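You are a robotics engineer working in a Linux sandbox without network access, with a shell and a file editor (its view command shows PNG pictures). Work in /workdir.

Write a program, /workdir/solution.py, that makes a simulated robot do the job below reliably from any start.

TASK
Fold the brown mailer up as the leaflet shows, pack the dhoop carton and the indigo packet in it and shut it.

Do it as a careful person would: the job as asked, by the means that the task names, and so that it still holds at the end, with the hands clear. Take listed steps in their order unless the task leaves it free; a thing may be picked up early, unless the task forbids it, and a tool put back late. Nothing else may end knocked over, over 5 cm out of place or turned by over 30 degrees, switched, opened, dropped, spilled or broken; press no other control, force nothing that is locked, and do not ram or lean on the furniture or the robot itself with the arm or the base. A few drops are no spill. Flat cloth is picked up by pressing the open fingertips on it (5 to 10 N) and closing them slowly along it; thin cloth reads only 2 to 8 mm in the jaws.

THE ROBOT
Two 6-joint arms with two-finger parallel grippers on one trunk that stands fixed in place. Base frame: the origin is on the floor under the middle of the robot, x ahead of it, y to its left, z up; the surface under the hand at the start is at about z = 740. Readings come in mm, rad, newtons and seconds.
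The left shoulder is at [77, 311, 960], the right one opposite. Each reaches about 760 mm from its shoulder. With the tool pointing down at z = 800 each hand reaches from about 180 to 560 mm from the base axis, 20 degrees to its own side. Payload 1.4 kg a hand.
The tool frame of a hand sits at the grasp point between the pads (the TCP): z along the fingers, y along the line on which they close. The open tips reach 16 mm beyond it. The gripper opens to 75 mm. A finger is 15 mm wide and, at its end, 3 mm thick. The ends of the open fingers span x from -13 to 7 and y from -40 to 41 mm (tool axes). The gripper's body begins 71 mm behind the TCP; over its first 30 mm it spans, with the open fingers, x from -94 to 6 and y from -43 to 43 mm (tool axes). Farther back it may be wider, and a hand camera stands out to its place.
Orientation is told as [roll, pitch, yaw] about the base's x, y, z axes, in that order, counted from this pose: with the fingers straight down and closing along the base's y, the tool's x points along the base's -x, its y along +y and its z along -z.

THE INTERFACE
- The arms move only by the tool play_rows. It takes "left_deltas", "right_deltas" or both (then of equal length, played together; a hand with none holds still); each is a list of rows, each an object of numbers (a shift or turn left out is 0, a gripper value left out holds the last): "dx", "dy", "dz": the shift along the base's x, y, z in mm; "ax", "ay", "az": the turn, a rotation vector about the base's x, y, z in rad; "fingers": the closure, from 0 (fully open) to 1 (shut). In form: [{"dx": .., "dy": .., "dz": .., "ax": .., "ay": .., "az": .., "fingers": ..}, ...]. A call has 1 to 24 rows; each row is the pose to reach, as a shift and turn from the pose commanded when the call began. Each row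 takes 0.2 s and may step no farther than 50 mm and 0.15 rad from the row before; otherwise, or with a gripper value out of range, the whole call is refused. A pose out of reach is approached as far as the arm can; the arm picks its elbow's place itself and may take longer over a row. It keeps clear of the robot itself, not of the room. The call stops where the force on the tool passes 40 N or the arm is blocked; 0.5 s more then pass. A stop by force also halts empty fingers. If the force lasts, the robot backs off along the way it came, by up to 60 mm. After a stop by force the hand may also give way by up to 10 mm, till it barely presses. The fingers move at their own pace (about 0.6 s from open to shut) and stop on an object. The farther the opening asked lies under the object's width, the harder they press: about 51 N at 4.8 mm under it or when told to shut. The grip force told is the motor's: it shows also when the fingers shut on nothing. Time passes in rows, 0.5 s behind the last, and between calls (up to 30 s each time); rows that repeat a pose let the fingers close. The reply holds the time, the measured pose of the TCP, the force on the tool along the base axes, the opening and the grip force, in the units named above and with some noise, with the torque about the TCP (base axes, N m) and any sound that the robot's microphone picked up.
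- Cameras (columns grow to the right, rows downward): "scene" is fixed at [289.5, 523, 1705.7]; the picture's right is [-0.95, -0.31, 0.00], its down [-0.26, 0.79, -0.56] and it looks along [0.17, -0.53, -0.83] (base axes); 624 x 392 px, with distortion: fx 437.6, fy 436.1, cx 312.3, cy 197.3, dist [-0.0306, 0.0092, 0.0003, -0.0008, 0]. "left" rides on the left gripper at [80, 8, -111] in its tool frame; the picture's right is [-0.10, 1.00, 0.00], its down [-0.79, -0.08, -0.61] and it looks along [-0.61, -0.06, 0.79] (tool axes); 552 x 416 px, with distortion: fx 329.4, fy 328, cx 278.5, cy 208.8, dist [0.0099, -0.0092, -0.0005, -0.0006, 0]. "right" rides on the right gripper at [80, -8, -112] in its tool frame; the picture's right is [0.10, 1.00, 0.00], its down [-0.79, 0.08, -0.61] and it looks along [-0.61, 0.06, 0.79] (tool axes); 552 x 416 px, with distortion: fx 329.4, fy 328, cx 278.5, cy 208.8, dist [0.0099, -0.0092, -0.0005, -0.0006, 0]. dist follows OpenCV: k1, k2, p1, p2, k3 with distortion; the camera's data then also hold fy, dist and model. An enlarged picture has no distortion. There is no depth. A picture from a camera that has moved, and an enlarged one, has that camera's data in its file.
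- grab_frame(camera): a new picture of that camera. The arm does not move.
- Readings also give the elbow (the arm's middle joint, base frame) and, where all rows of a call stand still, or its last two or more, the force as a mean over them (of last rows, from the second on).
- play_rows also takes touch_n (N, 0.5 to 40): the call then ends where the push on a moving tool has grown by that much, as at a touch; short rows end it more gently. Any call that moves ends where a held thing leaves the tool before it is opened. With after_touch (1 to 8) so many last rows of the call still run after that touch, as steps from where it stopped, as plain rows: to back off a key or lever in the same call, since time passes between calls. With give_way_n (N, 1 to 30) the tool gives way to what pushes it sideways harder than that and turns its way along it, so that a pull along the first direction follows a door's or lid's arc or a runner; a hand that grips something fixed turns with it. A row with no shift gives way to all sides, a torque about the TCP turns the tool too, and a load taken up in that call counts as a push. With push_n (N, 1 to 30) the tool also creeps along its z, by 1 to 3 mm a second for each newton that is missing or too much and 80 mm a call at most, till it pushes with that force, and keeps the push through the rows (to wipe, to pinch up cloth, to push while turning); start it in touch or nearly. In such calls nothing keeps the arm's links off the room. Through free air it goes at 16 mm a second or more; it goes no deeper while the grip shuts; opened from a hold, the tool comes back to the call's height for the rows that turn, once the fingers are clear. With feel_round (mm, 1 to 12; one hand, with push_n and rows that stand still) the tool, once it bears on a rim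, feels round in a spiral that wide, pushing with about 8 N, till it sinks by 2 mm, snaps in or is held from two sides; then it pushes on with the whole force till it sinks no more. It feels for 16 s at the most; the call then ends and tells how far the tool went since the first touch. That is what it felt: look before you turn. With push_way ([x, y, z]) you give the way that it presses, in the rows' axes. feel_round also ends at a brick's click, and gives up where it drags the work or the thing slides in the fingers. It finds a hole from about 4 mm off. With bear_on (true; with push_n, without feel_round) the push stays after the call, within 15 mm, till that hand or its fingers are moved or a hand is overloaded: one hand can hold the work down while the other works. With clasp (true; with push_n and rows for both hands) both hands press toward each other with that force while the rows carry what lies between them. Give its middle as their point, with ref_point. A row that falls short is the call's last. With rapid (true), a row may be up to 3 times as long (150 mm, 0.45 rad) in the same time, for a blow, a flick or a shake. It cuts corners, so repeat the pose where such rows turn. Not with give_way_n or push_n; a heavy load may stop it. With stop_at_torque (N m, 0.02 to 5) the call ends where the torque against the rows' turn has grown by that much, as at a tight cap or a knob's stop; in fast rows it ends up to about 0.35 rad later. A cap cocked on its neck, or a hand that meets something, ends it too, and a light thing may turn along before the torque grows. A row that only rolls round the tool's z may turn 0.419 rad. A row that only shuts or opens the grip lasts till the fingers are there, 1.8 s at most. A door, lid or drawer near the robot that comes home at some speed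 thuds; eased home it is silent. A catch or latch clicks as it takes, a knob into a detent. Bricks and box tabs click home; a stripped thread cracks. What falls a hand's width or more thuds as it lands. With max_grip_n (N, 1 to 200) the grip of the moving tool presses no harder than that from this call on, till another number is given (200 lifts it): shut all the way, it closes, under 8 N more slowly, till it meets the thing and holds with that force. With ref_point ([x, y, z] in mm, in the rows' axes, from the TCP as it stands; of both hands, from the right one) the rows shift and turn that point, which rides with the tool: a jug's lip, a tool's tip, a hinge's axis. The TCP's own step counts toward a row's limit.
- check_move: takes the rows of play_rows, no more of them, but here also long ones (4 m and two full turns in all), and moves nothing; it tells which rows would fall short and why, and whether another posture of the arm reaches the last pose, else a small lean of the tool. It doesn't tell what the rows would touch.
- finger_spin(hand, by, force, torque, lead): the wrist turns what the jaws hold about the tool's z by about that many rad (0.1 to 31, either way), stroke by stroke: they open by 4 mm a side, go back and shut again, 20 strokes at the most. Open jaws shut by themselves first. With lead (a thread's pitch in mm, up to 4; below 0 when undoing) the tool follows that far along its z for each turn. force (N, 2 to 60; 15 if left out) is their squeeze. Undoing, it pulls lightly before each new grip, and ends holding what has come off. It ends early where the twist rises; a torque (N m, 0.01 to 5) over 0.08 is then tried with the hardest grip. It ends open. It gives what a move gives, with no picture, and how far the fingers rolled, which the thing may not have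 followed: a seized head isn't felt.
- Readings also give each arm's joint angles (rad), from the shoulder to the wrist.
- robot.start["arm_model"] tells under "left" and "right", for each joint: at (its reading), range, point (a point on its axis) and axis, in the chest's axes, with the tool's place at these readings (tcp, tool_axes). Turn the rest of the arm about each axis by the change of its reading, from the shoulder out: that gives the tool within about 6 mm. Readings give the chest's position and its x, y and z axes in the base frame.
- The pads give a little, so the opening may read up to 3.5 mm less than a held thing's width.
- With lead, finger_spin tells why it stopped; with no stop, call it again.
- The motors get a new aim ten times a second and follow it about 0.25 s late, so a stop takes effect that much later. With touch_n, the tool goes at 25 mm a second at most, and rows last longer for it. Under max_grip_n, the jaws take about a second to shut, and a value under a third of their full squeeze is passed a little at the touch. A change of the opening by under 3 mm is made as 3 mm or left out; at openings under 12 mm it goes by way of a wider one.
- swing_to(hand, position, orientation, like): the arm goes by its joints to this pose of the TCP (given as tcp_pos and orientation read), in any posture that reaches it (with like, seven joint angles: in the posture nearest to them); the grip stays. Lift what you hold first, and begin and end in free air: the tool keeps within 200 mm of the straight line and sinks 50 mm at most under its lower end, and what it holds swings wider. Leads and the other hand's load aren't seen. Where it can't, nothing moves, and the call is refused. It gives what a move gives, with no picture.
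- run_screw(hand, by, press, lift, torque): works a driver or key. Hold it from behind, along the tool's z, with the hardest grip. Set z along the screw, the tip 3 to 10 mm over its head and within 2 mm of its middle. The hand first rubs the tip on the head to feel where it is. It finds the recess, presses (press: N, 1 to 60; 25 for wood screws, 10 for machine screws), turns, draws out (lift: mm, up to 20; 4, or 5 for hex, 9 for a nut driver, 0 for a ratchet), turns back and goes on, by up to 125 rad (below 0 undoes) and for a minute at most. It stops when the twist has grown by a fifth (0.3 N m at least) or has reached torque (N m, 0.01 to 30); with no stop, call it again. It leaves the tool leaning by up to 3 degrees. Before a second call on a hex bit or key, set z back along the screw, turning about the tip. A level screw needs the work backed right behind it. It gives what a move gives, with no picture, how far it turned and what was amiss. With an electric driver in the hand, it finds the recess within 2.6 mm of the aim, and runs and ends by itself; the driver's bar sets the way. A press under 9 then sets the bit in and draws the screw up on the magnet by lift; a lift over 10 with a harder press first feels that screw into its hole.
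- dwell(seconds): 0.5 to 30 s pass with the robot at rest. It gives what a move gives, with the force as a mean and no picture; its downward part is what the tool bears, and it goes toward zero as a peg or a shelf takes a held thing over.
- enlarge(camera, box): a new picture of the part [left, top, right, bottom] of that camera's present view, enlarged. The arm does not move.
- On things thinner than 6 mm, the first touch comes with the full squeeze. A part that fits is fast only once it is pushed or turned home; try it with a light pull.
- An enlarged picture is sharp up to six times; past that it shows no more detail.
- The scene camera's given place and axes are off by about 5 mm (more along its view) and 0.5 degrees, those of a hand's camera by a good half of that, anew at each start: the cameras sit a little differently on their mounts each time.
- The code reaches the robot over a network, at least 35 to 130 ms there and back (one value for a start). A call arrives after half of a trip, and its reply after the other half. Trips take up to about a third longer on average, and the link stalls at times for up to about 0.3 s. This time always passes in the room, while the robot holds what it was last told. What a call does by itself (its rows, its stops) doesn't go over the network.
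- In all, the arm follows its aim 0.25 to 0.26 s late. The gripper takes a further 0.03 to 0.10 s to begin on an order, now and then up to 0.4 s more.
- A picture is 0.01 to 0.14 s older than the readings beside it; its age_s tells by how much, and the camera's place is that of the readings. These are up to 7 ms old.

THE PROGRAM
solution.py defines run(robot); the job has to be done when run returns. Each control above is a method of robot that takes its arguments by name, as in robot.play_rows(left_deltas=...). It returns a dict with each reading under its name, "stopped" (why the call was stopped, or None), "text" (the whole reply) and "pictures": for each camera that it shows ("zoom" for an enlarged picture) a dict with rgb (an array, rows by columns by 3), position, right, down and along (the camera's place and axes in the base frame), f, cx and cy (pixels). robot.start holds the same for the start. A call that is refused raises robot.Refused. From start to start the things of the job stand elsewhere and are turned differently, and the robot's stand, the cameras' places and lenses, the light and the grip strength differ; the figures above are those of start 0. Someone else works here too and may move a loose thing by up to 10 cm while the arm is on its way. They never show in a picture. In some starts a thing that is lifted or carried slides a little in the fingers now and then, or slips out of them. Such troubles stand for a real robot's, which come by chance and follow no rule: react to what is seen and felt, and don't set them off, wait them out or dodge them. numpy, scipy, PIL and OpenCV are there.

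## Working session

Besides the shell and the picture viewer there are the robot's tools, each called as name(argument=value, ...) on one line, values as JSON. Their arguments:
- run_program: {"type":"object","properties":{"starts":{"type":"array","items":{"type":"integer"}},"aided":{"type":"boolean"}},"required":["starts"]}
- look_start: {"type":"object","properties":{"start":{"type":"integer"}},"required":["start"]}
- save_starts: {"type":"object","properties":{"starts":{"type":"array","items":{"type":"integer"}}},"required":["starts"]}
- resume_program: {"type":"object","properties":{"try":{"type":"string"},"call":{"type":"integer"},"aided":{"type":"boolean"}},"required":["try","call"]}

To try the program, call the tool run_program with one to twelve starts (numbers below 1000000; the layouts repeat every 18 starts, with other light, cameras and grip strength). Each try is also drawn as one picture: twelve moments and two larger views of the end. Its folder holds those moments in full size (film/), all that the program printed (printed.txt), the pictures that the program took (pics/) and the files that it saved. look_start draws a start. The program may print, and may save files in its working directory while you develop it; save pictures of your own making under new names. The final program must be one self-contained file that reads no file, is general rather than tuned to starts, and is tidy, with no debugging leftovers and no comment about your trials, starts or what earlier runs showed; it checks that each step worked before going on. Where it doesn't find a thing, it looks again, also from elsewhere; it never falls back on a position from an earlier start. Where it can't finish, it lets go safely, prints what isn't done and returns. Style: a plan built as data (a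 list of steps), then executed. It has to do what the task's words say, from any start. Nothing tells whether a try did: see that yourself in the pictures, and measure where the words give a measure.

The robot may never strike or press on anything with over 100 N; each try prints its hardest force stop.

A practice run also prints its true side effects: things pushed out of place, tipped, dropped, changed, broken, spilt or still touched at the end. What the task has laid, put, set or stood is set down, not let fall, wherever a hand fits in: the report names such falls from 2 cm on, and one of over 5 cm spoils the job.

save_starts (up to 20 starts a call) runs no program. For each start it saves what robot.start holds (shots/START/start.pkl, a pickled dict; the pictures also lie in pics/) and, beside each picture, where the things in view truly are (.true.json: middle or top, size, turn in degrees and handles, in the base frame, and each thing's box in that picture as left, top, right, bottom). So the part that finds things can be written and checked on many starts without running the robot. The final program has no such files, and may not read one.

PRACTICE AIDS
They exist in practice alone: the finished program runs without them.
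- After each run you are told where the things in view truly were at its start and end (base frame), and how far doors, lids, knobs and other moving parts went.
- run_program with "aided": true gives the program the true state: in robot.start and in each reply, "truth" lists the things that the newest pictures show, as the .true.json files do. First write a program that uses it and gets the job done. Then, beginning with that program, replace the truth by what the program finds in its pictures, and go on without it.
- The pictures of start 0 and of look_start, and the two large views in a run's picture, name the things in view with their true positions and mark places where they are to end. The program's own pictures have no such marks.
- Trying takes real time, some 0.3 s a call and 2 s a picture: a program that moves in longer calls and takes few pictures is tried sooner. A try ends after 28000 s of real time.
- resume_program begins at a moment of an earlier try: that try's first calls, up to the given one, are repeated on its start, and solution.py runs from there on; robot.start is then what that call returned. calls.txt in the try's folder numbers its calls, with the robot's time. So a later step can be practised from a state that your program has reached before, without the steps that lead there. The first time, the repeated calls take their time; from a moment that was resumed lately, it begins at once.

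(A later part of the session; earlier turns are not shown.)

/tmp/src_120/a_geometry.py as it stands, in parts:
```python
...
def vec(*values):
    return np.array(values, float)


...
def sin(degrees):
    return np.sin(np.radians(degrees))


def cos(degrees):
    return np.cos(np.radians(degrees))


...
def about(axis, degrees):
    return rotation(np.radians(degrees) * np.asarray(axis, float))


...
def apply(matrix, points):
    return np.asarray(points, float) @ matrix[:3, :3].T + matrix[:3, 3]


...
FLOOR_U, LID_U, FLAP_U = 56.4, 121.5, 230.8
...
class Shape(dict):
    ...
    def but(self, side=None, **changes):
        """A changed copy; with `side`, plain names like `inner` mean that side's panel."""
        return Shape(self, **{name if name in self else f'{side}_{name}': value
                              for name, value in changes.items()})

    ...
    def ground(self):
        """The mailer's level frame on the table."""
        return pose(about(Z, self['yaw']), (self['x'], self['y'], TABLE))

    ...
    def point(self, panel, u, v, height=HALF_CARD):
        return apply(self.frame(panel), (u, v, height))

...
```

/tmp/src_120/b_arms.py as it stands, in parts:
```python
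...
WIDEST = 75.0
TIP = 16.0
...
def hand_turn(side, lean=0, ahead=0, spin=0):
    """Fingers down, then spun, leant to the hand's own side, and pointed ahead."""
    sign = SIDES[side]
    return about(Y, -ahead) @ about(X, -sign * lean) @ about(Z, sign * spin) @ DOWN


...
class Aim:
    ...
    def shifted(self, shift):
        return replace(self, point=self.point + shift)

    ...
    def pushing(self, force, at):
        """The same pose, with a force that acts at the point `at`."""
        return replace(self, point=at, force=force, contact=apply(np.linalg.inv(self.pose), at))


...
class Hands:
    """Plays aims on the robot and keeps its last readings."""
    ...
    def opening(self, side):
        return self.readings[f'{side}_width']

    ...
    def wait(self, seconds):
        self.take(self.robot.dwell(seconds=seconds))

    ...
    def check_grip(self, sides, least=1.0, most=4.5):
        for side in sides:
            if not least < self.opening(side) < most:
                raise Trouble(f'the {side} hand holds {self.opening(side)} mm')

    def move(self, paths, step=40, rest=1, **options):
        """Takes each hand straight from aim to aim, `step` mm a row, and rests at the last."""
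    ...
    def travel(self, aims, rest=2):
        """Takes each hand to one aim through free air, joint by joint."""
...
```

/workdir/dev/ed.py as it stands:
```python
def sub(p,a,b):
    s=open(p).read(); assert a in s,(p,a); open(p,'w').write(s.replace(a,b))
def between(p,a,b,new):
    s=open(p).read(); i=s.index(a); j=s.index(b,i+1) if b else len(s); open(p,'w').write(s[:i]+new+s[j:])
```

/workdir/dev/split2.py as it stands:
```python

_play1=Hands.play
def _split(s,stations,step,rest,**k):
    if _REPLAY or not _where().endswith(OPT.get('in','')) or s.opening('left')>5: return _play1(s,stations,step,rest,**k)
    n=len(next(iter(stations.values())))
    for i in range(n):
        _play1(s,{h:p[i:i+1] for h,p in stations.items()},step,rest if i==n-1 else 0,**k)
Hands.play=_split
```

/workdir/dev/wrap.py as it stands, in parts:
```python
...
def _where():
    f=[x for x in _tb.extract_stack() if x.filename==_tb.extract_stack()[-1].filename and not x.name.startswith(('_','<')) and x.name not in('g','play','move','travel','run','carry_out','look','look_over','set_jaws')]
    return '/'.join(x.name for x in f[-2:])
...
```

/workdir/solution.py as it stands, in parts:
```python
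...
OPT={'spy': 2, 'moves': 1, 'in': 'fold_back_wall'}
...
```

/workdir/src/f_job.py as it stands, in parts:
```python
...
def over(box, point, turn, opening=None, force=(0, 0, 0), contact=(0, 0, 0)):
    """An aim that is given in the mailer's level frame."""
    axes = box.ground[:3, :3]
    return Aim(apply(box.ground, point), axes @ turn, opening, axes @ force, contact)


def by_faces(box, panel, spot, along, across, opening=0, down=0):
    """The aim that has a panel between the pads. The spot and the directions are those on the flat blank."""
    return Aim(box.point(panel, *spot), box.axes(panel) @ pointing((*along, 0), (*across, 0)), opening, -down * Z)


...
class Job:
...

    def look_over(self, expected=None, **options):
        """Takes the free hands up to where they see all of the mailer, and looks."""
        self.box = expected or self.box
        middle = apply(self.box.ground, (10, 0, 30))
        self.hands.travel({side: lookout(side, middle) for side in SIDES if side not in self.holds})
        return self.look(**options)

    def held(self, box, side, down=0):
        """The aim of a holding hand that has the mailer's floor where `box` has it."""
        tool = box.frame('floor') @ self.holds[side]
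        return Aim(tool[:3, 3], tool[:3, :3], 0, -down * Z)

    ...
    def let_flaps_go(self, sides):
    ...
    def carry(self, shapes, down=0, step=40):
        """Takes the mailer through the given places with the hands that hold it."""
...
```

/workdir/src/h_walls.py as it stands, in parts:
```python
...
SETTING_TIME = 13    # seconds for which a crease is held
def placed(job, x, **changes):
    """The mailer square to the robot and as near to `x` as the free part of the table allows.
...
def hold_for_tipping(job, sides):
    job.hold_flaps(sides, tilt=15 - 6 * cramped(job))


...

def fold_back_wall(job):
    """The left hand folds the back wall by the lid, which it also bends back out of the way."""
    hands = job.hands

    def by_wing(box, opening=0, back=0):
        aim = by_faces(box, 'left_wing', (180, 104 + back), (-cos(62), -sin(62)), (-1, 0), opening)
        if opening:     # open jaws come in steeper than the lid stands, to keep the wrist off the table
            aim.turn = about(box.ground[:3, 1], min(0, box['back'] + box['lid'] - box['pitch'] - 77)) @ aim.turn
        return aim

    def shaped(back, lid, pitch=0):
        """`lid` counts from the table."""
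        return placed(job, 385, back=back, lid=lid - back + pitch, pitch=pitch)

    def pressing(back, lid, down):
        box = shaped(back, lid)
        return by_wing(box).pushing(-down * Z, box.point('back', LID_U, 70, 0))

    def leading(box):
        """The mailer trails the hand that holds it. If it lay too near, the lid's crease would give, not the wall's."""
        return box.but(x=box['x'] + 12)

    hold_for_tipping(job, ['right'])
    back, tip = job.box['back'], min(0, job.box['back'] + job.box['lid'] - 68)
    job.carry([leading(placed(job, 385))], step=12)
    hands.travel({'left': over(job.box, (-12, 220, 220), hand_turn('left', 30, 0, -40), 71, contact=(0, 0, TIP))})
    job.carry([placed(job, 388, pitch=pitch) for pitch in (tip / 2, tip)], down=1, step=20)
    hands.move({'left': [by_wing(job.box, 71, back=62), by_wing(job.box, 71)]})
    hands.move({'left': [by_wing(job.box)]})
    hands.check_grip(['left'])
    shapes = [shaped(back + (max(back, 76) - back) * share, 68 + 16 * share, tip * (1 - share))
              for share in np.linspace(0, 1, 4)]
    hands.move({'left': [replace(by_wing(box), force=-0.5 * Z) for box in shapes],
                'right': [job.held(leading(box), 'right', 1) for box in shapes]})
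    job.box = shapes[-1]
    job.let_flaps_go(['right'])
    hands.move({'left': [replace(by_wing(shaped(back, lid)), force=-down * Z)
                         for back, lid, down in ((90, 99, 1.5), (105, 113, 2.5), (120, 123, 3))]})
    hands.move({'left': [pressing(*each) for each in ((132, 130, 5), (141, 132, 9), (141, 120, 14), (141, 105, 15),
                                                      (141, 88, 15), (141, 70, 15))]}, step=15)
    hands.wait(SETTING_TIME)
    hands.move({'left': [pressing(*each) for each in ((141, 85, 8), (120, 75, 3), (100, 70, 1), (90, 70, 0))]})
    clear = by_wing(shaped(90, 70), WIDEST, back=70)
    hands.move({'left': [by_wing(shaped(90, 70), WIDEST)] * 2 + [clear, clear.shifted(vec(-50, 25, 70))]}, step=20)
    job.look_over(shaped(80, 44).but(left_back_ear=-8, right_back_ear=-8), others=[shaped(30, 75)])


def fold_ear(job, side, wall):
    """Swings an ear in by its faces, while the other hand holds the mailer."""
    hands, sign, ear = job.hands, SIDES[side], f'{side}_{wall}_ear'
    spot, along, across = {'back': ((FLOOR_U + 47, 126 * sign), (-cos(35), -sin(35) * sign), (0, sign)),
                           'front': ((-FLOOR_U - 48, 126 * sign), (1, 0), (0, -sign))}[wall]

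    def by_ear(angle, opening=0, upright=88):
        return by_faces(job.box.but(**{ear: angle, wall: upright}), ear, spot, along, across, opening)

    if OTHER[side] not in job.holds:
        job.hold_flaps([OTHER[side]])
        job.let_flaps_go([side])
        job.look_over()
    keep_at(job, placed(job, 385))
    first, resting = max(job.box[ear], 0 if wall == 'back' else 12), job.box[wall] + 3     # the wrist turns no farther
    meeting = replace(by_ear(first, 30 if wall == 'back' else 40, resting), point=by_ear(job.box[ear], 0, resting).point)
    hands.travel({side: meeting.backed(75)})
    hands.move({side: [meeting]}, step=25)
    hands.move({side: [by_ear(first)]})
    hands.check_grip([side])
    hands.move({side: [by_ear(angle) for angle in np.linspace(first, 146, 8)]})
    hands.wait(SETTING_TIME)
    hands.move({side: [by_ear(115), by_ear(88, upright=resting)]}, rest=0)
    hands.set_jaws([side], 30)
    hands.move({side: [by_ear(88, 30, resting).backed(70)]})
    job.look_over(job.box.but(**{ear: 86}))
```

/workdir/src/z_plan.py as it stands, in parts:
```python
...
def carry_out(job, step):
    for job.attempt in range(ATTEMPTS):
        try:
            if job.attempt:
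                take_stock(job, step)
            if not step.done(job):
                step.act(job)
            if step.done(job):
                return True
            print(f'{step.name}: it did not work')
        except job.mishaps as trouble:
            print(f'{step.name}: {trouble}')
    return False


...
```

resume_program(try="runs/118_start137", call=104, aided=true)

```text
start 137: the program ran to its end; ended at 219 s after 34 calls; force stops 0; side effects: order box left dust is still touched; picture: runs/124_start137/film.png
truly, at the start (base frame, mm): brown mailer middle [275.0, -99.0, 741.0], turned -75.0 degrees; dhoop carton middle [391.0, 204.0, 749.0], turned -109.0 degrees; brown mailer inside top [278.0, -98.0, 743.0], turned -75.0 degrees; indigo packet middle [533.0, -332.0, 751.0], turned 0.0 degrees; brown mailer left outer wall middle [241.0, 22.0, 741.0], turned to -0.0 degrees (shut 90.0, open 0.0); brown mailer left wall top middle [232.0, 57.0, 741.0], turned to 0.0 degrees (shut 90.0, open 0.0); brown mailer left back ear middle [329.0, 35.0, 741.0], turned to 0.0 degrees (shut 90.0, open 0.0); brown mailer left inner wall middle [222.0, 91.0, 741.0], turned to 0.0 degrees (shut 90.0, open 0.0); brown mailer left front ear middle [160.0, -11.0, 741.0], turned to -0.0 degrees (shut 90.0, open 0.0); brown mailer back wall middle [361.0, -75.0, 741.0], turned to -0.0 degrees (shut 90.0, open 0.0); brown mailer left lid wing middle [417.0, 50.0, 741.0], turned to 0.0 degrees (shut 90.0, open 0.0); brown mailer front wall middle [189.0, -123.0, 741.0], turned to 0.0 degrees (shut 90.0, open 0.0); brown mailer lid middle [445.0, -52.0, 741.0], turned to -0.0 degrees (shut 90.0, open 0.0); brown mailer right back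 ear middle [389.0, -187.0, 741.0], turned to 0.0 degrees (shut 90.0, open 0.0); brown mailer right outer wall middle [308.0, -221.0, 741.0], turned to -0.0 degrees (shut 90.0, open 0.0); brown mailer tuck flap middle [525.0, -30.0, 741.0], turned to -0.0 degrees (shut 90.0, open 0.0)
truly, at the end (base frame, mm): brown mailer middle [375.0, -48.0, 744.0], turned -91.0 degrees; dhoop carton middle [480.0, 202.0, 749.0], turned -109.0 degrees; brown mailer inside top [379.0, -48.0, 746.0], turned -91.0 degrees; indigo packet middle [533.0, -332.0, 751.0], turned 0.0 degrees; brown mailer left lid wing middle [390.0, 61.0, 851.0], turned to 0.5 degrees (shut 90.0, open 0.0); brown mailer right inner wall middle [373.0, -239.0, 770.0], turned to 33.2 degrees (shut 90.0, open 0.0); brown mailer left back ear middle [427.0, 67.0, 771.0], turned to 0.2 degrees (shut 90.0, open 0.0); brown mailer lid middle [389.0, -45.0, 854.0], turned to 23.4 degrees (shut 90.0, open 0.0); brown mailer right wall top middle [373.0, -210.0, 749.0], turned to 2.7 degrees (shut 90.0, open 0.0); brown mailer left front ear middle [315.0, 68.0, 772.0], turned to -1.0 degrees (shut 90.0, open 0.0); brown mailer left outer wall middle [376.0, 78.0, 742.0], turned to 1.6 degrees (shut 90.0, open 0.0); brown mailer tuck flap middle [342.0, -43.0, 923.0], turned to 0.0 degrees (shut 90.0, open 0.0); brown mailer left wall top middle [377.0, 113.0, 742.0], turned to 2.0 degrees (shut 90.0, open 0.0); brown mailer right outer wall middle [373.0, -174.0, 748.0], turned to 0.5 degrees (shut 90.0, open 0.0); brown mailer left inner wall middle [377.0, 143.0, 759.0], turned to 31.6 degrees (shut 90.0, open 0.0); brown mailer right back ear middle [424.0, -163.0, 778.0], turned to 0.8 degrees (shut 90.0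, open 0.0)
truly, parts that move: brown mailer left outer wall turns from 90 (shut) to 0 (open) degrees: -0 at the start, -0 to 1.8 on the way, 1.6 at the end; brown mailer left wall top turns from 90 (shut) to 0 (open) degrees: 0 at the start, 0 to 2.1 on the way, 2 at the end; brown mailer left back ear turns from 90 (shut) to 0 (open) degrees: 0 at the start, 0 to 0.2 on the way, 0.2 at the end; brown mailer left inner wall turns from 90 (shut) to 0 (open) degrees: 0 at the start, 0 to 31.7 on the way, 31.6 at the end; brown mailer left front ear turns from 90 (shut) to 0 (open) degrees: -0 at the start, -1 to -0 on the way, -1 at the end; brown mailer back wall turns from 90 (shut) to 0 (open) degrees: -0 at the start, -0 to 91.1 on the way, 91.1 at the end; brown mailer left lid wing turns from 90 (shut) to 0 (open) degrees: 0 at the start, -2.8 to 0.5 on the way, 0.5 at the end; brown mailer front wall turns from 90 (shut) to 0 (open) degrees: 0 at the start, 0 to 82.8 on the way, 82 at the end
```

```bash
cd /workdir && ./rl2
```

```text
== fold up the back wall call 104 t=195 real 0
 spy 384,-48,0 y0.5 p0 r0 B=28 mv 106
 spy 384,-48,-0 y0.5 p0 r-0 B=28 mv 108 l [-14, 220, 219] e [-2, 0, -1] F [0, 0, 0] w71.0 g0
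 spy 385,-45,1 y0.6 p-37 r0 B=28 mv 110
 spy 385,-45,1 y0.6 p-37 r0 B=28 mv 112 l [75, 90, 180] e [-1, 0, 0] F [4, 0, 1] w71.0 g0
 spy 385,-45,1 y0.6 p-37 r0 B=32 mv 114 l [76, 88, 184] e [1, -2, 3] F [6, 0, 0] w2.1 g52
 spy 385,-45,1 y1.0 p-35 r0 B=34 mv 116 l [76, 89, 180] e [4, -2, 3] F [7, 0, 1] w2.1 g52
 spy 383,-45,0 y1.8 p-22 r0 B=48 L=3 mv 118 l [81, 91, 160] e [3, 0, 1] F [3, 0, 1] w2.1 g51
 spy 379,-46,0 y2.9 p-10 r0 B=59 L=9 lw=-2 mv 120 l [79, 91, 136] e [1, 0, -1] F [6, 0, 0] w2.1 g52
 spy 380,-47,0 y3.5 p3 r-0 B=71 L=13 lw=-3 mv 122 l [75, 91, 118] e [2, 0, 5] F [8, 1, 1] w2.1 g52
 spy 380,-47,0 y3.5 p-0 r0 B=69 L=14 lw=-3 mv 124
 spy 380,-47,0 y3.5 p-0 r-0 B=69 L=14 lw=-3 mv 126
 spy 380,-47,1 y3.5 p-0 r-1 B=75 L=14 lw=-3 mv 128 l [64, 91, 121] e [3, 0, 8] F [8, 0, 1] w2.1 g52
 spy 379,-47,2 y3.0 p-0 r-1 B=81 L=16 lw=-2 mv 130 l [50, 91, 122] e [5, -2, 12] F [6, 1, 4] w2.1 g52
 spy 379,-48,2 y2.9 p-0 r-2 B=86 L=19 lw=-2 mv 132 l [37, 91, 121] e [8, -3, 16] F [4, 0, 3] w2.1 g52
 spy 377,-48,3 y1.8 p0 r-2 B=91 L=21 mv 134 l [24, 90, 119] e [11, -6, 21] F [2, 1, 6] w2.1 g52
 spy 375,-49,3 y-0.0 p0 r-2 L=24 mv 136 l [14, 88, 116] e [15, -8, 26] F [0, 0, 1] w2.1 g52
 spy 375,-48,3 y-0.6 p0 r-2 L=23 mv 138 l [3, 88, 112] e [16, -8, 28] F [-1, 1, 6] w2.1 g52
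stopped
end real 53
```

```bash
cd /workdir && python3 - <<'E'
import sys; sys.path.insert(0,'dev')
from ed import *
p='src/h_walls.py'
between(p,'def fold_back_wall(job):','def fold_ear(job','''def fold_back_wall(job):
    """The left hand folds the back wall by the lid, which it also bends back out of the way. The lid's crease
    would give first, so the floor is pressed on the table, whose friction then bears a pull at the wall's top."""
    hands = job.hands

    def by_wing(box, opening=0, back=0):
        aim = by_faces(box, 'left_wing', (180, 104 + back), (-cos(62), -sin(62)), (-1, 0), opening)
        if opening:     # open jaws come in steeper than the lid stands, to keep the wrist off the table
            aim.turn = about(box.ground[:3, 1], min(0, box['back'] + box['lid'] - box['pitch'] - 77)) @ aim.turn
        return aim

    def shaped(back, lid, pitch=0):
        """`lid` counts from the table."""
        return placed(job, 385, back=back, lid=lid - back + pitch, pitch=pitch)

    def pressing(box, down, pull=0):
        return by_wing(box).pushing(vec(-pull, 0, -down), box.point('back', LID_U, 70, 0))

    def press_through(*path, **options):
        hands.move({'left': [pressing(shaped(back, lid), *forces) for back, lid, *forces in path]}, **options)

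    def leading(box):
        """The mailer trails the hand that holds it."""
        return box.but(x=box['x'] + 12)

    hold_for_tipping(job, ['right'])
    back, tip = job.box['back'], min(0, job.box['back'] + job.box['lid'] - 68)
    job.carry([leading(placed(job, 385))], step=12)
    hands.travel({'left': over(job.box, (-12, 220, 220), hand_turn('left', 30, 0, -40), 71, contact=(0, 0, TIP))})
    job.carry([placed(job, 388, pitch=pitch) for pitch in (tip / 2, tip)], down=1, step=20)
    hands.move({'left': [by_wing(job.box, 71, back=62), by_wing(job.box, 71)]})
    hands.move({'left': [by_wing(job.box)]})
    hands.check_grip(['left'])
    shapes = [shaped(back + (max(back, 76) - back) * share, 68 + 14 * share, tip * (1 - share))
              for share in np.linspace(0, 1, 4)]
    hands.move({'left': [pressing(box, down, down / 2) for box, down in zip(shapes, (0.5, 0.5, 1, 2))],
                'right': [job.held(leading(box), 'right', 1) for box in shapes]})
    job.box = shapes[-1]
    job.let_flaps_go(['right'])
    press_through((82, 88, 5, 1.8), (92, 98, 8, 2.6), (105, 111, 8, 2.4), (120, 123, 6, 1), step=15)
    press_through((132, 130, 6), (141, 132, 9), (141, 120, 14), (141, 105, 15), (141, 88, 15), (141, 70, 15), step=15)
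    hands.wait(SETTING_TIME)
    press_through((141, 85, 8), (120, 75, 3), (100, 70, 1), (90, 70, 0))
    clear = by_wing(shaped(90, 70), WIDEST, back=70)
    hands.move({'left': [by_wing(shaped(90, 70), WIDEST)] * 2 + [clear, clear.shifted(vec(-50, 25, 70))]}, step=20)
    job.look_over(shaped(80, 44).but(left_back_ear=-8, right_back_ear=-8), others=[shaped(30, 75)])


''')
sub('dev/split2.py',"if _REPLAY or not _where().endswith(OPT.get('in','')) or s.opening('left')>5:","if _REPLAY or OPT.get('in','') not in _where() or s.opening('left')>5 or len(stations.get('left',()))!=4:")
E
./b "runs/118_start137:fold up the back wall" spy=2 moves=1 in=fold_back_wall stop=ear +dev/stop_on_trouble.py +dev/split2.py
```

```text
resume runs/118_start137 104 fold up the back wall
```

resume_program(try="runs/118_start137", call=104, aided=true)

```text
start 137: the program ran to its end; ended at 251 s after 54 calls; force stops 0; side effects: none; picture: runs/125_start137/film.png
truly, at the start (base frame, mm): brown mailer middle [275.0, -99.0, 741.0], turned -75.0 degrees; dhoop carton middle [391.0, 204.0, 749.0], turned -109.0 degrees; brown mailer inside top [278.0, -98.0, 743.0], turned -75.0 degrees; indigo packet middle [533.0, -332.0, 751.0], turned 0.0 degrees; brown mailer left outer wall middle [241.0, 22.0, 741.0], turned to -0.0 degrees (shut 90.0, open 0.0); brown mailer left wall top middle [232.0, 57.0, 741.0], turned to 0.0 degrees (shut 90.0, open 0.0); brown mailer left back ear middle [329.0, 35.0, 741.0], turned to 0.0 degrees (shut 90.0, open 0.0); brown mailer left inner wall middle [222.0, 91.0, 741.0], turned to 0.0 degrees (shut 90.0, open 0.0); brown mailer left front ear middle [160.0, -11.0, 741.0], turned to -0.0 degrees (shut 90.0,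 open 0.0); brown mailer back wall middle [361.0, -75.0, 741.0], turned to -0.0 degrees (shut 90.0, open 0.0); brown mailer left lid wing middle [417.0, 50.0, 741.0], turned to 0.0 degrees (shut 90.0, open 0.0); brown mailer front wall middle [189.0, -123.0, 741.0], turned to 0.0 degrees (shut 90.0, open 0.0); brown mailer lid middle [445.0, -52.0, 741.0], turned to -0.0 degrees (shut 90.0, open 0.0); brown mailer right back ear middle [389.0, -187.0, 741.0], turned to 0.0 degrees (shut 90.0, open 0.0); brown mailer right outer wall middle [308.0, -221.0, 741.0], turned to -0.0 degrees (shut 90.0, open 0.0); brown mailer tuck flap middle [525.0, -30.0, 741.0], turned to -0.0 degrees (shut 90.0, open 0.0)
truly, at the end (base frame, mm): brown mailer middle [386.0, -44.0, 741.0], turned -90.0 degrees; dhoop carton middle [480.0, 202.0, 749.0], turned -109.0 degrees; brown mailer inside top [390.0, -44.0, 743.0], turned -90.0 degrees; indigo packet middle [533.0, -332.0, 751.0], turned 0.0 degrees; brown mailer right lid wing middle [494.0, -150.0, 845.0], turned to 0.9 degrees (shut 90.0, open 0.0); brown mailer left lid wing middle [493.0, 62.0, 845.0], turned to 1.1 degrees (shut 90.0, open 0.0); brown mailer right front ear middle [325.0, -159.0, 772.0], turned to -1.0 degrees (shut 90.0, open 0.0); brown mailer left front ear middle [325.0, 71.0, 772.0], turned to -1.0 degrees (shut 90.0, open 0.0); brown mailer lid middle [494.0, -44.0, 845.0], turned to -33.6 degrees (shut 90.0, open 0.0); brown mailer right back ear middle [451.0, -159.0, 772.0], turned to -5.1 degrees (shut 90.0, open 0.0); brown mailer front wall middle [325.0, -44.0, 773.0], turned to 81.7 degrees (shut 90.0, open 0.0); brown mailer left back ear middle [451.0, 71.0, 772.0], turned to -5.1 degrees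 (shut 90.0, open 0.0); brown mailer right inner wall middle [387.0, -235.0, 761.0], turned to 33.1 degrees (shut 90.0, open 0.0); brown mailer right outer wall middle [387.0, -170.0, 742.0], turned to 0.0 degrees (shut 90.0, open 0.0); brown mailer left outer wall middle [386.0, 82.0, 742.0], turned to 0.5 degrees (shut 90.0, open 0.0); brown mailer left inner wall middle [386.0, 148.0, 760.0], turned to 31.6 degrees (shut 90.0, open 0.0)
truly, parts that move: brown mailer left outer wall turns from 90 (shut) to 0 (open) degrees: -0 at the start, -0 to 2.1 on the way, 0.5 at the end; brown mailer left wall top turns from 90 (shut) to 0 (open) degrees: 0 at the start, 0 to 2.1 on the way, 2 at the end; brown mailer left back ear turns from 90 (shut) to 0 (open) degrees: 0 at the start, -17.2 to 0.2 on the way, -5.1 at the end; brown mailer left inner wall turns from 90 (shut) to 0 (open) degrees: 0 at the start, 0 to 31.7 on the way, 31.6 at the end; brown mailer left front ear turns from 90 (shut) to 0 (open) degrees: -0 at the start, -1 to -0 on the way, -1 at the end; brown mailer back wall turns from 90 (shut) to 0 (open) degrees: -0 at the start, -0 to 143.9 on the way, 87 at the end; brown mailer left lid wing turns from 90 (shut) to 0 (open) degrees: 0 at the start, -2.8 to 3.6 on the way, 1.1 at the end; brown mailer front wall turns from 90 (shut) to 0 (open) degrees: 0 at the start, 0 to 82.8 on the way, 81.7 at the end
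```

```bash
cd /workdir && ./rl2 | tail -n +7
```

```text
 spy 384,-44,1 y1.2 p-35 r0 B=34 mv 116 l [75, 89, 181] e [5, -1, 4] F [4, 1, 0] w2.1 g52
 spy 382,-45,1 y2.1 p-22 r0 B=47 L=3 mv 118 l [80, 91, 159] e [3, 0, 1] F [4, 1, 1] w2.1 g51
 spy 377,-46,1 y2.9 p-9 r1 B=59 L=7 lw=-3 mv 120 l [79, 90, 136] e [3, -1, 3] F [4, 0, 0] w2.1 g52
 spy 375,-48,0 y3.9 p3 r-0 B=70 L=12 lw=-3 mv 122 l [74, 91, 116] e [8, -2, 13] F [3, 1, 3] w2.1 g52
 spy 375,-48,0 y3.9 p-0 r0 B=67 L=13 lw=-3 mv 124
 spy 375,-48,0 y3.9 p0 r0 B=67 L=13 lw=-3 mv 126
 spy 375,-48,1 y3.9 p0 r-1 B=72 L=13 lw=-3 mv 128 l [65, 92, 118] e [21, -8, 30] F [5, 0, 6] w2.1 g52
 spy 374,-48,2 y3.9 p-0 r-1 B=82 L=13 lw=-2 mv 130 l [43, 93, 119] e [39, -15, 49] F [-1, 2, 11] w2.1 g52
 spy 374,-48,3 y3.4 p-0 r-2 B=94 L=13 lw=-2 mv 132 l [17, 92, 118] e [47, -17, 58] F [1, 3, 15] w2.1 g52
 spy 369,-50,0 y-3.9 p-0 r-0 L=4 lw=4 mv 134 l [-13, 84, 107] e [25, -22, 49] F [-2, 1, 10] w2.1 g52
 spy 384,-54,0 y-2.8 p-0 r-0 B=142 L=-68 mv 136 l [25, 82, 92] e [9, -47, 70] F [-5, -4, 13] w2.1 g52
 spy wait 383,-53,0 y-2.9 p0 r-0 B=144 L=-70
 spy 381,-51,2 y-3.9 p0 r-1 B=143 L=-58 lw=2 mv 140 l [12, 85, 96] e [14, -25, 38] F [5, -2, 5] w2.1 g52
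 spy 383,-45,0 y-3.3 p-0 r-0 B=126 L=-50 lw=2 mv 142 l [37, 89, 108] e [1, -8, 16] F [-6, -1, 3] w2.1 g52
 spy 385,-45,-0 y-2.1 p0 r-0 B=107 L=-36 mv 144 l [62, 88, 117] e [0, -4, 9] F [4, -1, 1] w2.1 g52
 spy 387,-44,0 y-1.8 p0 r-0 B=101 L=-32 mv 146 l [72, 89, 118] e [-2, -1, 3] F [-2, 0, 0] w2.1 g52
 spy 387,-45,-0 y-1.1 p-0 r-0 B=87 L=-32 mv 148 l [74, 91, 111] e [-1, 1, -3] F [3, 0, -1] w75.0 g0
 spy 387,-45,-0 y-1.1 p-0 r-0 B=87 L=-32 mv 150 l [74, 91, 111] e [-1, 1, -3] F [3, 1, -1] w75.0 g0
 spy 386,-44,-0 y0.1 p0 r-0 L=-34 mv 152 l [75, 159, 115] e [0, -1, 1] F [-6, -2, 0] w75.0 g0
 spy 386,-44,-0 y0.1 p0 r-0 mv 154 l [26, 185, 182] e [1, 0, -3] F [2, 0, 0] w75.0 g0
 spy 386,-44,-1 y0.1 p0 r0 L=-34 mv 156 l [-31, 90, 195] e [1, 0, 0] F [0, 0, 0] w75.0 g0
 look 158 fold_back_wall q0.87 n675 err[-0.6 -1.1 -0.2] 386,-44,-1 y0.1 p0 r0 L=-34
stopped
end real 120
```

```bash
cd /workdir && cp src/h_walls.py /tmp/h_b.py && python3 - <<'E'
import sys; sys.path.insert(0,'dev')
from ed import *
p='src/h_walls.py'
sub(p,'''    def pressing(box, down, pull=0):''','''    def raised(back, pitch=0):
        return shaped(back, np.clip(back - pitch + 6 + 1.6 * max(0, bent), 68, 126), pitch)

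    def pressing(box, down, pull=0):''')
sub(p,'''    hold_for_tipping(job, ['right'])
    back, tip = job.box['back'], min(0, job.box['back'] + job.box['lid'] - 68)
''','''    if job.attempt:
        job.look_over(ahead=120, others=[job.box.but(back=35, lid=lid) for lid in (0, 45)], back=10, lid=20)
    hold_for_tipping(job, ['right'])
    back, bent = job.box['back'], job.box['lid']
    tip = min(0, back + bent - 68)
''')
sub(p,'''    shapes = [shaped(back + (max(back, 76) - back) * share, 68 + 14 * share, tip * (1 - share))
              for share in np.linspace(0, 1, 4)]
''','''    shapes = [raised(back + (max(back, 76) - back) * share, tip * (1 - share)) for share in np.linspace(0, 1, 4)]
''')
sub(p,'''    press_through((82, 88, 5, 1.8), (92, 98, 8, 2.6), (105, 111, 8, 2.4), (120, 123, 6, 1), step=15)
''','''    hands.move({'left': [pressing(raised(back), *forces)
                         for back, *forces in ((82, 5, 1.8), (92, 8, 2.6), (105, 8, 2.4), (120, 6, 1))]}, step=15)
''')
p='src/f_job.py'
sub(p,'''    def look_over(self, expected=None, **options):
        """Takes the free hands up to where they see all of the mailer, and looks."""
        self.box = expected or self.box
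        middle = apply(self.box.ground, (10, 0, 30))''','''    def look_over(self, expected=None, ahead=10, **options):
        """Takes the free hands up to where they see the mailer, so far `ahead` of its middle, and looks."""
        self.box = expected or self.box
        middle = apply(self.box.ground, (ahead, 0, 30))''')
E
./b "runs/118_start137:fold up the back wall@127" spy=2 moves=1 in=fold_back_wall stop=ear +dev/old_back.py +dev/split2.py +dev/stop_wait.py; cat > dev/stop_wait.py <<'E'

_sw0=Hands.wait
def _sw(s,sec):
    if _REPLAY: return _sw0(s,sec)
    raise _Stop
Hands.wait=_sw
E
./b "runs/118_start137:fold up the back wall@127" spy=2 moves=1 in=fold_back_wall stop=ear +dev/old_back.py +dev/split2.py +dev/stop_wait.py
```

```text
resume runs/118_start137 127 fold up the back wall
resume runs/118_start137 127 fold up the back wall
```

resume_program(try="runs/118_start137", call=127, aided=true)

```text
start 137: the program ran to its end; ended at 285 s after 39 calls; force stops 0; side effects: order box left dust is still touched; picture: runs/126_start137/film.png
truly, at the start (base frame, mm): brown mailer middle [275.0, -99.0, 741.0], turned -75.0 degrees; dhoop carton middle [391.0, 204.0, 749.0], turned -109.0 degrees; brown mailer inside top [278.0, -98.0, 743.0], turned -75.0 degrees; indigo packet middle [533.0, -332.0, 751.0], turned 0.0 degrees; brown mailer left outer wall middle [241.0, 22.0, 741.0], turned to -0.0 degrees (shut 90.0, open 0.0); brown mailer left wall top middle [232.0, 57.0, 741.0], turned to 0.0 degrees (shut 90.0, open 0.0); brown mailer left back ear middle [329.0, 35.0, 741.0], turned to 0.0 degrees (shut 90.0, open 0.0); brown mailer left inner wall middle [222.0, 91.0, 741.0], turned to 0.0 degrees (shut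 90.0, open 0.0); brown mailer left front ear middle [160.0, -11.0, 741.0], turned to -0.0 degrees (shut 90.0, open 0.0); brown mailer back wall middle [361.0, -75.0, 741.0], turned to -0.0 degrees (shut 90.0, open 0.0); brown mailer left lid wing middle [417.0, 50.0, 741.0], turned to 0.0 degrees (shut 90.0, open 0.0); brown mailer front wall middle [189.0, -123.0, 741.0], turned to 0.0 degrees (shut 90.0, open 0.0); brown mailer lid middle [445.0, -52.0, 741.0], turned to -0.0 degrees (shut 90.0, open 0.0); brown mailer right back ear middle [389.0, -187.0, 741.0], turned to 0.0 degrees (shut 90.0, open 0.0); brown mailer right outer wall middle [308.0, -221.0, 741.0], turned to -0.0 degrees (shut 90.0, open 0.0); brown mailer tuck flap middle [525.0, -30.0, 741.0], turned to -0.0 degrees (shut 90.0, open 0.0)
truly, at the end (base frame, mm): brown mailer middle [276.0, -40.0, 777.0], turned -86.0 degrees; dhoop carton middle [480.0, 202.0, 749.0], turned -109.0 degrees; brown mailer inside top [280.0, -40.0, 776.0], turned -86.0 degrees; indigo packet middle [533.0, -332.0, 751.0], turned 0.0 degrees; brown mailer left lid wing middle [397.0, 75.0, 793.0], turned to -1.5 degrees (shut 90.0, open 0.0); brown mailer left back ear middle [343.0, 80.0, 742.0], turned to 1.2 degrees (shut 90.0, open 0.0); brown mailer lid middle [404.0, -31.0, 793.0], turned to 70.2 degrees (shut 90.0, open 0.0); brown mailer right inner wall middle [302.0, -230.0, 793.0], turned to 33.1 degrees (shut 90.0, open 0.0); brown mailer tuck flap middle [433.0, -29.0, 872.0], turned to -0.0 degrees (shut 90.0, open 0.0); brown mailer back wall middle [353.0, -35.0, 742.0], turned to 38.0 degrees (shut 90.0, open 0.0); brown mailer right wall top middle [288.0, -201.0, 778.0], turned to 2.7 degrees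 (shut 90.0, open 0.0); brown mailer left outer wall middle [267.0, 86.0, 777.0], turned to 0.8 degrees (shut 90.0, open 0.0); brown mailer left wall top middle [265.0, 121.0, 778.0], turned to 1.9 degrees (shut 90.0, open 0.0); brown mailer left inner wall middle [274.0, 152.0, 792.0], turned to 31.4 degrees (shut 90.0, open 0.0); brown mailer right lid wing middle [411.0, -137.0, 793.0], turned to 0.8 degrees (shut 90.0, open 0.0); brown mailer right back ear middle [359.0, -149.0, 742.0], turned to 0.7 degrees (shut 90.0, open 0.0)
truly, parts that move: brown mailer left outer wall turns from 90 (shut) to 0 (open) degrees: -0 at the start, -0 to 1.6 on the way, 0.8 at the end; brown mailer left wall top turns from 90 (shut) to 0 (open) degrees: 0 at the start, 0 to 2.1 on the way, 1.9 at the end; brown mailer left back ear turns from 90 (shut) to 0 (open) degrees: 0 at the start, 0 to 1.3 on the way, 1.2 at the end; brown mailer left inner wall turns from 90 (shut) to 0 (open) degrees: 0 at the start, 0 to 31.7 on the way, 31.4 at the end; brown mailer left front ear turns from 90 (shut) to 0 (open) degrees: -0 at the start, -1 to -0 on the way, -1 at the end; brown mailer back wall turns from 90 (shut) to 0 (open) degrees: -0 at the start, -0 to 87.1 on the way, 38 at the end; brown mailer left lid wing turns from 90 (shut) to 0 (open) degrees: 0 at the start, -9.6 to 0.3 on the way, -1.5 at the end; brown mailer front wall turns from 90 (shut) to 0 (open) degrees: 0 at the start, 0 to 82.8 on the way, 81.7 at the end
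```

```bash
cd /workdir && ./rl2
```

```text
-- live after call 127
 spy 338,-54,-0 y4.5 p-0 r-0 B=37 L=32 mv 129 l [85, 92, 196] e [0, 0, 2] F [-4, 0, -2] w75.0 g0
 look 131 fold_back_wall q0.94 n431 err[1.7 -0.1 -0.4] 338,-54,-0 y4.5 p-0 r-0 B=37 L=32(-3)
 spy 385,-47,-0 y1.6 p1 r-0 B=37 L=33 mv 136
 spy 386,-47,-0 y1.6 p1 r-0 B=37 L=33 mv 138 l [-13, 219, 218] e [-1, -1, -2] F [2, 0, 0] w71.0 g0
 spy 385,-47,-0 y1.5 p-0 r0 B=37 L=33 mv 140
 spy 385,-47,-0 y1.6 p-0 r0 B=37 L=33 mv 142 l [125, 93, 86] e [-2, 3, -4] F [10, 0, -2] w71.0 g0
 spy 386,-47,0 y1.2 p-0 r0 B=33 L=36 mv 144 l [128, 90, 92] e [2, 1, 2] F [-13, -1, 1] w2.1 g52
 spy 386,-47,1 y1.6 p1 r-0 B=34 L=59 mv 146 l [106, 91, 96] e [6, 0, 6] F [9, -1, 0] w2.1 g52
 spy 386,-47,1 y1.6 p1 r-1 B=44 L=62 mv 148 l [85, 91, 103] e [7, 1, 5] F [-5, -1, 2] w2.1 g52
 spy 386,-47,1 y1.6 p1 r-1 B=53 L=65 mv 150 l [65, 91, 106] e [13, 0, 10] F [7, -2, -2] w2.1 g52
 spy 386,-47,2 y1.6 p1 r-1 L=64 mv 152 l [46, 91, 107] e [22, -2, 20] F [3, -1, 2] w2.1 g52
 spy 385,-47,1 y1.2 p0 r-1 B=62 L=64 mv 154
 spy 385,-46,1 y1.1 p-0 r-1 B=62 L=64 mv 156
 spy 345,-44,0 y0.7 p0 r-0 B=43 L=79 mv 158 l [28, 93, 96] e [29, -8, 31] F [3, -2, 5] w2.1 g52
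 spy 285,-47,0 y9.4 p35 r-0 B=38 L=107 lw=-8 mv 160 l [-16, 104, 62] e [19, -5, 18] F [0, -1, 1] w2.1 g52
 spy 272,-48,1 y10.5 p38 r-0 B=38 L=110 lw=-10 mv 162 l [-31, 104, 59] e [17, -6, 16] F [3, 0, 2] w2.1 g52
 spy 265,-46,1 y7.4 p34 r0 B=38 L=110 lw=-7 mv 164 l [-35, 102, 62] e [6, -4, 8] F [1, 0, 1] w2.1 g52
 spy 264,-41,0 y4.1 p38 r0 B=38 L=70 mv 166 l [15, 109, 54] e [-1, -21, 33] F [-4, -1, 8] w2.1 g52
stopped
end real 80
```

```bash
cd /workdir && python3 - <<'E'
import sys; sys.path.insert(0,'dev')
from ed import *
p='src/h_walls.py'
between(p,'''    shapes = [raised(back + (max''','''    press_through((132''','''    shapes = [raised(back + (max(back, 76) - back) * share, tip * (1 - share)) for share in np.linspace(0, 1, 4)]
    shapes += [raised(back) for back in (90, 104, 118)]
    forces = (0.5, 0), (0.5, 0.5), (0.5, 1.5), (1, 3), (3, 4.5), (7, 4), (7, 2)
    hands.move({'left': [pressing(box, *force) for box, force in zip(shapes, forces)],
                'right': [job.held(leading(box), 'right', 1) for box in shapes]}, step=20)
    job.box = shapes[-1]
    job.let_flaps_go(['right'])
''')
sub('dev/split2.py',"len(stations.get('left',()))!=4","len(stations.get('left',())) not in(4,7)")
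E
./b "runs/118_start137:fold up the back wall@127" spy=2 moves=1 in=fold_back_wall stop=ear +dev/old_back.py +dev/split2.py +dev/stop_wait.py
```

```text
resume runs/118_start137 127 fold up the back wall
```

resume_program(try="runs/118_start137", call=127, aided=true)

```text
start 137: the program ran to its end; ended at 284 s after 37 calls; force stops 0; side effects: order box left dust is still touched; order box right inner is still touched; picture: runs/127_start137/film.png
truly, at the start (base frame, mm): brown mailer middle [275.0, -99.0, 741.0], turned -75.0 degrees; dhoop carton middle [391.0, 204.0, 749.0], turned -109.0 degrees; brown mailer inside top [278.0, -98.0, 743.0], turned -75.0 degrees; indigo packet middle [533.0, -332.0, 751.0], turned 0.0 degrees; brown mailer left outer wall middle [241.0, 22.0, 741.0], turned to -0.0 degrees (shut 90.0, open 0.0); brown mailer left wall top middle [232.0, 57.0, 741.0], turned to 0.0 degrees (shut 90.0, open 0.0); brown mailer left back ear middle [329.0, 35.0, 741.0], turned to 0.0 degrees (shut 90.0, open 0.0); brown mailer left inner wall middle [222.0, 91.0, 741.0], turned to 0.0 degrees (shut 90.0, open 0.0); brown mailer left front ear middle [160.0, -11.0, 741.0], turned to -0.0 degrees (shut 90.0, open 0.0); brown mailer back wall middle [361.0, -75.0, 741.0], turned to -0.0 degrees (shut 90.0, open 0.0); brown mailer left lid wing middle [417.0, 50.0, 741.0], turned to 0.0 degrees (shut 90.0, open 0.0); brown mailer front wall middle [189.0, -123.0, 741.0], turned to 0.0 degrees (shut 90.0, open 0.0); brown mailer lid middle [445.0, -52.0, 741.0], turned to -0.0 degrees (shut 90.0, open 0.0); brown mailer right back ear middle [389.0, -187.0, 741.0], turned to 0.0 degrees (shut 90.0, open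 0.0); brown mailer right outer wall middle [308.0, -221.0, 741.0], turned to -0.0 degrees (shut 90.0, open 0.0); brown mailer tuck flap middle [525.0, -30.0, 741.0], turned to -0.0 degrees (shut 90.0, open 0.0)
truly, at the end (base frame, mm): brown mailer middle [337.0, -69.0, 783.0], turned -67.0 degrees; dhoop carton middle [480.0, 202.0, 749.0], turned -109.0 degrees; brown mailer inside top [340.0, -67.0, 781.0], turned -67.0 degrees; indigo packet middle [533.0, -332.0, 751.0], turned 0.0 degrees; brown mailer left lid wing middle [412.0, 78.0, 792.0], turned to -19.7 degrees (shut 90.0, open 0.0); brown mailer right inner wall middle [424.0, -241.0, 795.0], turned to 29.7 degrees (shut 90.0, open 0.0); brown mailer right wall top middle [401.0, -217.0, 783.0], turned to 1.0 degrees (shut 90.0, open 0.0); brown mailer left back ear middle [355.0, 64.0, 742.0], turned to 1.4 degrees (shut 90.0, open 0.0); brown mailer lid middle [446.0, -21.0, 794.0], turned to 73.6 degrees (shut 90.0, open 0.0); brown mailer right outer wall middle [387.0, -184.0, 783.0], turned to 0.0 degrees (shut 90.0, open 0.0); brown mailer right front ear middle [365.0, -182.0, 849.0], turned to -1.0 degrees (shut 90.0, open 0.0); brown mailer tuck flap middle [469.0, -12.0, 874.0], turned to -0.0 degrees (shut 90.0, open 0.0); brown mailer left outer wall middle [287.0, 47.0, 784.0], turned to 1.0 degrees (shut 90.0, open 0.0); brown mailer back wall middle [402.0, -41.0, 742.0], turned to 46.7 degrees (shut 90.0, open 0.0); brown mailer left wall top middle [273.0, 80.0, 784.0], turned to 1.8 degrees (shut 90.0, open 0.0); brown mailer left inner wall middle [274.0, 113.0, 797.0], turned to 31.3 degrees (shut 90.0, open 0.0)
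truly, parts that move: brown mailer left outer wall turns from 90 (shut) to 0 (open) degrees: -0 at the start, -0 to 1 on the way, 1 at the end; brown mailer left wall top turns from 90 (shut) to 0 (open) degrees: 0 at the start, 0 to 1.9 on the way, 1.8 at the end; brown mailer left back ear turns from 90 (shut) to 0 (open) degrees: 0 at the start, 0 to 1.4 on the way, 1.4 at the end; brown mailer left inner wall turns from 90 (shut) to 0 (open) degrees: 0 at the start, 0 to 31.5 on the way, 31.3 at the end; brown mailer left front ear turns from 90 (shut) to 0 (open) degrees: -0 at the start, -1 to -0 on the way, -1 at the end; brown mailer back wall turns from 90 (shut) to 0 (open) degrees: -0 at the start, -0 to 56.3 on the way, 46.7 at the end; brown mailer left lid wing turns from 90 (shut) to 0 (open) degrees: 0 at the start, -19.7 to 2.2 on the way, -19.7 at the end; brown mailer front wall turns from 90 (shut) to 0 (open) degrees: 0 at the start, 0 to 81.8 on the way, 81.7 at the end
```

```bash
cd /workdir && ./rl2 | tail -n +8
```

```text
 spy 388,-47,0 y0.5 p0 r0 B=35 L=35 mv 144 l [130, 91, 93] e [4, 2, 3] F [-3, -1, 1] w2.1 g52
 spy 387,-47,0 y1.0 p1 r-0 B=35 L=58 mv 146 l [106, 91, 96] e [5, 0, 5] F [8, -1, 1] w2.1 g52
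 spy 387,-47,0 y1.0 p1 r-0 B=46 L=60 mv 148 l [86, 91, 104] e [10, 0, 7] F [7, -1, 0] w2.1 g52
 spy 388,-47,1 y0.9 p1 r-1 B=56 L=61 mv 150 l [64, 91, 107] e [18, 2, 11] F [6, 0, 0] w2.1 g52
 spy 387,-47,1 y1.0 p1 r-1 L=58 mv 152 l [43, 91, 109] e [30, 3, 22] F [4, 2, 4] w2.1 g52
 spy 387,-47,1 y1.0 p1 r-1 L=45 mv 154 l [27, 90, 112] e [50, -1, 41] F [4, 1, 6] w2.1 g52
 spy 388,-47,1 y1.0 p1 r-1 L=36 mv 156 l [13, 91, 110] e [68, -15, 62] F [2, 2, 11] w2.2 g52
 spy 387,-47,1 y1.0 p1 r-0 L=30 mv 158 l [3, 91, 108] e [57, -18, 60] F [2, -1, 8] w2.2 g52
 spy 386,-46,-0 y0.4 p-0 r-0 L=30 lw=2 mv 160
 spy 386,-46,0 y0.4 p-0 r-0 L=29 lw=2 mv 162
 spy 320,-76,0 y23.4 p47 r-0 B=47 L=74 lw=-20 mv 164 l [28, 112, 52] e [11, -18, 31] F [-1, 0, 8] w2.1 g52
stopped
end real 80
```

```bash
cd /workdir && python3 - <<'E'
import sys; sys.path.insert(0,'dev')
from ed import *
p='src/h_walls.py'
between(p,'''    shapes += [raised(back) for''','''    hands.wait(SETTING_TIME)
    press_through((141, 85''','''    shapes += [raised(back) for back in (90, 104, 118)] + [shaped(132, 130)]
    forces = (0.5, 0), (0.5, 0.5), (0.5, 1.5), (1, 3), (4, 4.5), (8, 5), (10, 4.5), (11, 2.5)
    hands.move({'left': [pressing(box, *force) for box, force in zip(shapes, forces)],
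                'right': [job.held(leading(box), 'right', 1) for box in shapes]}, step=20)
    job.box = shapes[-1]
    job.let_flaps_go(['right'])
    press_through((141, 130, 12), (141, 120, 14), (141, 105, 15), (141, 88, 15), (141, 70, 15), step=15)
''')
sub('dev/split2.py',"not in(4,7)","not in(4,8)")
E
./b "runs/118_start137:fold up the back wall@127" spy=2 moves=1 in=fold_back_wall stop=ear +dev/old_back.py +dev/split2.py +dev/stop_wait.py
```

```text
resume runs/118_start137 127 fold up the back wall
```

resume_program(try="runs/118_start137", call=127, aided=true)

```text
start 137: the program ran to its end; ended at 384 s after 112 calls; force stops 0; side effects: none; picture: runs/128_start137/film.png
truly, at the start (base frame, mm): brown mailer middle [275.0, -99.0, 741.0], turned -75.0 degrees; dhoop carton middle [391.0, 204.0, 749.0], turned -109.0 degrees; brown mailer inside top [278.0, -98.0, 743.0], turned -75.0 degrees; indigo packet middle [533.0, -332.0, 751.0], turned 0.0 degrees; brown mailer left outer wall middle [241.0, 22.0, 741.0], turned to -0.0 degrees (shut 90.0, open 0.0); brown mailer left wall top middle [232.0, 57.0, 741.0], turned to 0.0 degrees (shut 90.0, open 0.0); brown mailer left back ear middle [329.0, 35.0, 741.0], turned to 0.0 degrees (shut 90.0, open 0.0); brown mailer left inner wall middle [222.0, 91.0, 741.0], turned to 0.0 degrees (shut 90.0, open 0.0); brown mailer left front ear middle [160.0, -11.0, 741.0], turned to -0.0 degrees (shut 90.0, open 0.0); brown mailer back wall middle [361.0, -75.0, 741.0], turned to -0.0 degrees (shut 90.0, open 0.0); brown mailer left lid wing middle [417.0, 50.0, 741.0], turned to 0.0 degrees (shut 90.0, open 0.0); brown mailer front wall middle [189.0, -123.0, 741.0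], turned to 0.0 degrees (shut 90.0, open 0.0); brown mailer lid middle [445.0, -52.0, 741.0], turned to -0.0 degrees (shut 90.0, open 0.0); brown mailer right back ear middle [389.0, -187.0, 741.0], turned to 0.0 degrees (shut 90.0, open 0.0); brown mailer right outer wall middle [308.0, -221.0, 741.0], turned to -0.0 degrees (shut 90.0, open 0.0); brown mailer tuck flap middle [525.0, -30.0, 741.0], turned to -0.0 degrees (shut 90.0, open 0.0)
truly, at the end (base frame, mm): brown mailer middle [380.0, -33.0, 741.0], turned -88.0 degrees; dhoop carton middle [480.0, 202.0, 749.0], turned -109.0 degrees; brown mailer inside top [384.0, -33.0, 743.0], turned -88.0 degrees; indigo packet middle [533.0, -332.0, 751.0], turned 0.0 degrees; brown mailer left lid wing middle [459.0, 76.0, 859.0], turned to 1.0 degrees (shut 90.0, open 0.0); brown mailer left front ear middle [314.0, 80.0, 772.0], turned to -1.0 degrees (shut 90.0, open 0.0); brown mailer right lid wing middle [466.0, -136.0, 859.0], turned to 0.8 degrees (shut 90.0, open 0.0); brown mailer left inner wall middle [373.0, 159.0, 760.0], turned to 31.2 degrees (shut 90.0, open 0.0); brown mailer right inner wall middle [387.0, -224.0, 762.0], turned to 33.8 degrees (shut 90.0, open 0.0); brown mailer left wall top middle [374.0, 129.0, 742.0], turned to 1.8 degrees (shut 90.0, open 0.0); brown mailer left outer wall middle [375.0, 93.0, 742.0], turned to 0.5 degrees (shut 90.0, open 0.0); brown mailer left back ear middle [440.0, 84.0, 771.0], turned to -1.3 degrees (shut 90.0, open 0.0); brown mailer right front ear middle [322.0, -150.0, 772.0], turned to -1.0 degrees (shut 90.0, open 0.0); brown mailer right wall top middle [386.0, -195.0, 742.0], turned to 2.6 degrees (shut 90.0, open 0.0); brown mailer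 tuck flap middle [478.0, -29.0, 941.0], turned to -0.0 degrees (shut 90.0, open 0.0); brown mailer lid middle [463.0, -30.0, 858.0], turned to 4.1 degrees (shut 90.0, open 0.0)
truly, parts that move: brown mailer left outer wall turns from 90 (shut) to 0 (open) degrees: -0 at the start, -0 to 1.7 on the way, 0.5 at the end; brown mailer left wall top turns from 90 (shut) to 0 (open) degrees: 0 at the start, 0 to 1.9 on the way, 1.8 at the end; brown mailer left back ear turns from 90 (shut) to 0 (open) degrees: 0 at the start, -5.5 to 1.2 on the way, -1.3 at the end; brown mailer left inner wall turns from 90 (shut) to 0 (open) degrees: 0 at the start, 0 to 31.5 on the way, 31.2 at the end; brown mailer left front ear turns from 90 (shut) to 0 (open) degrees: -0 at the start, -1 to -0 on the way, -1 at the end; brown mailer back wall turns from 90 (shut) to 0 (open) degrees: -0 at the start, -0 to 105.1 on the way, 75.4 at the end; brown mailer left lid wing turns from 90 (shut) to 0 (open) degrees: 0 at the start, -2.7 to 1.9 on the way, 1 at the end; brown mailer front wall turns from 90 (shut) to 0 (open) degrees: 0 at the start, 0 to 81.8 on the way, 81.4 at the end
```

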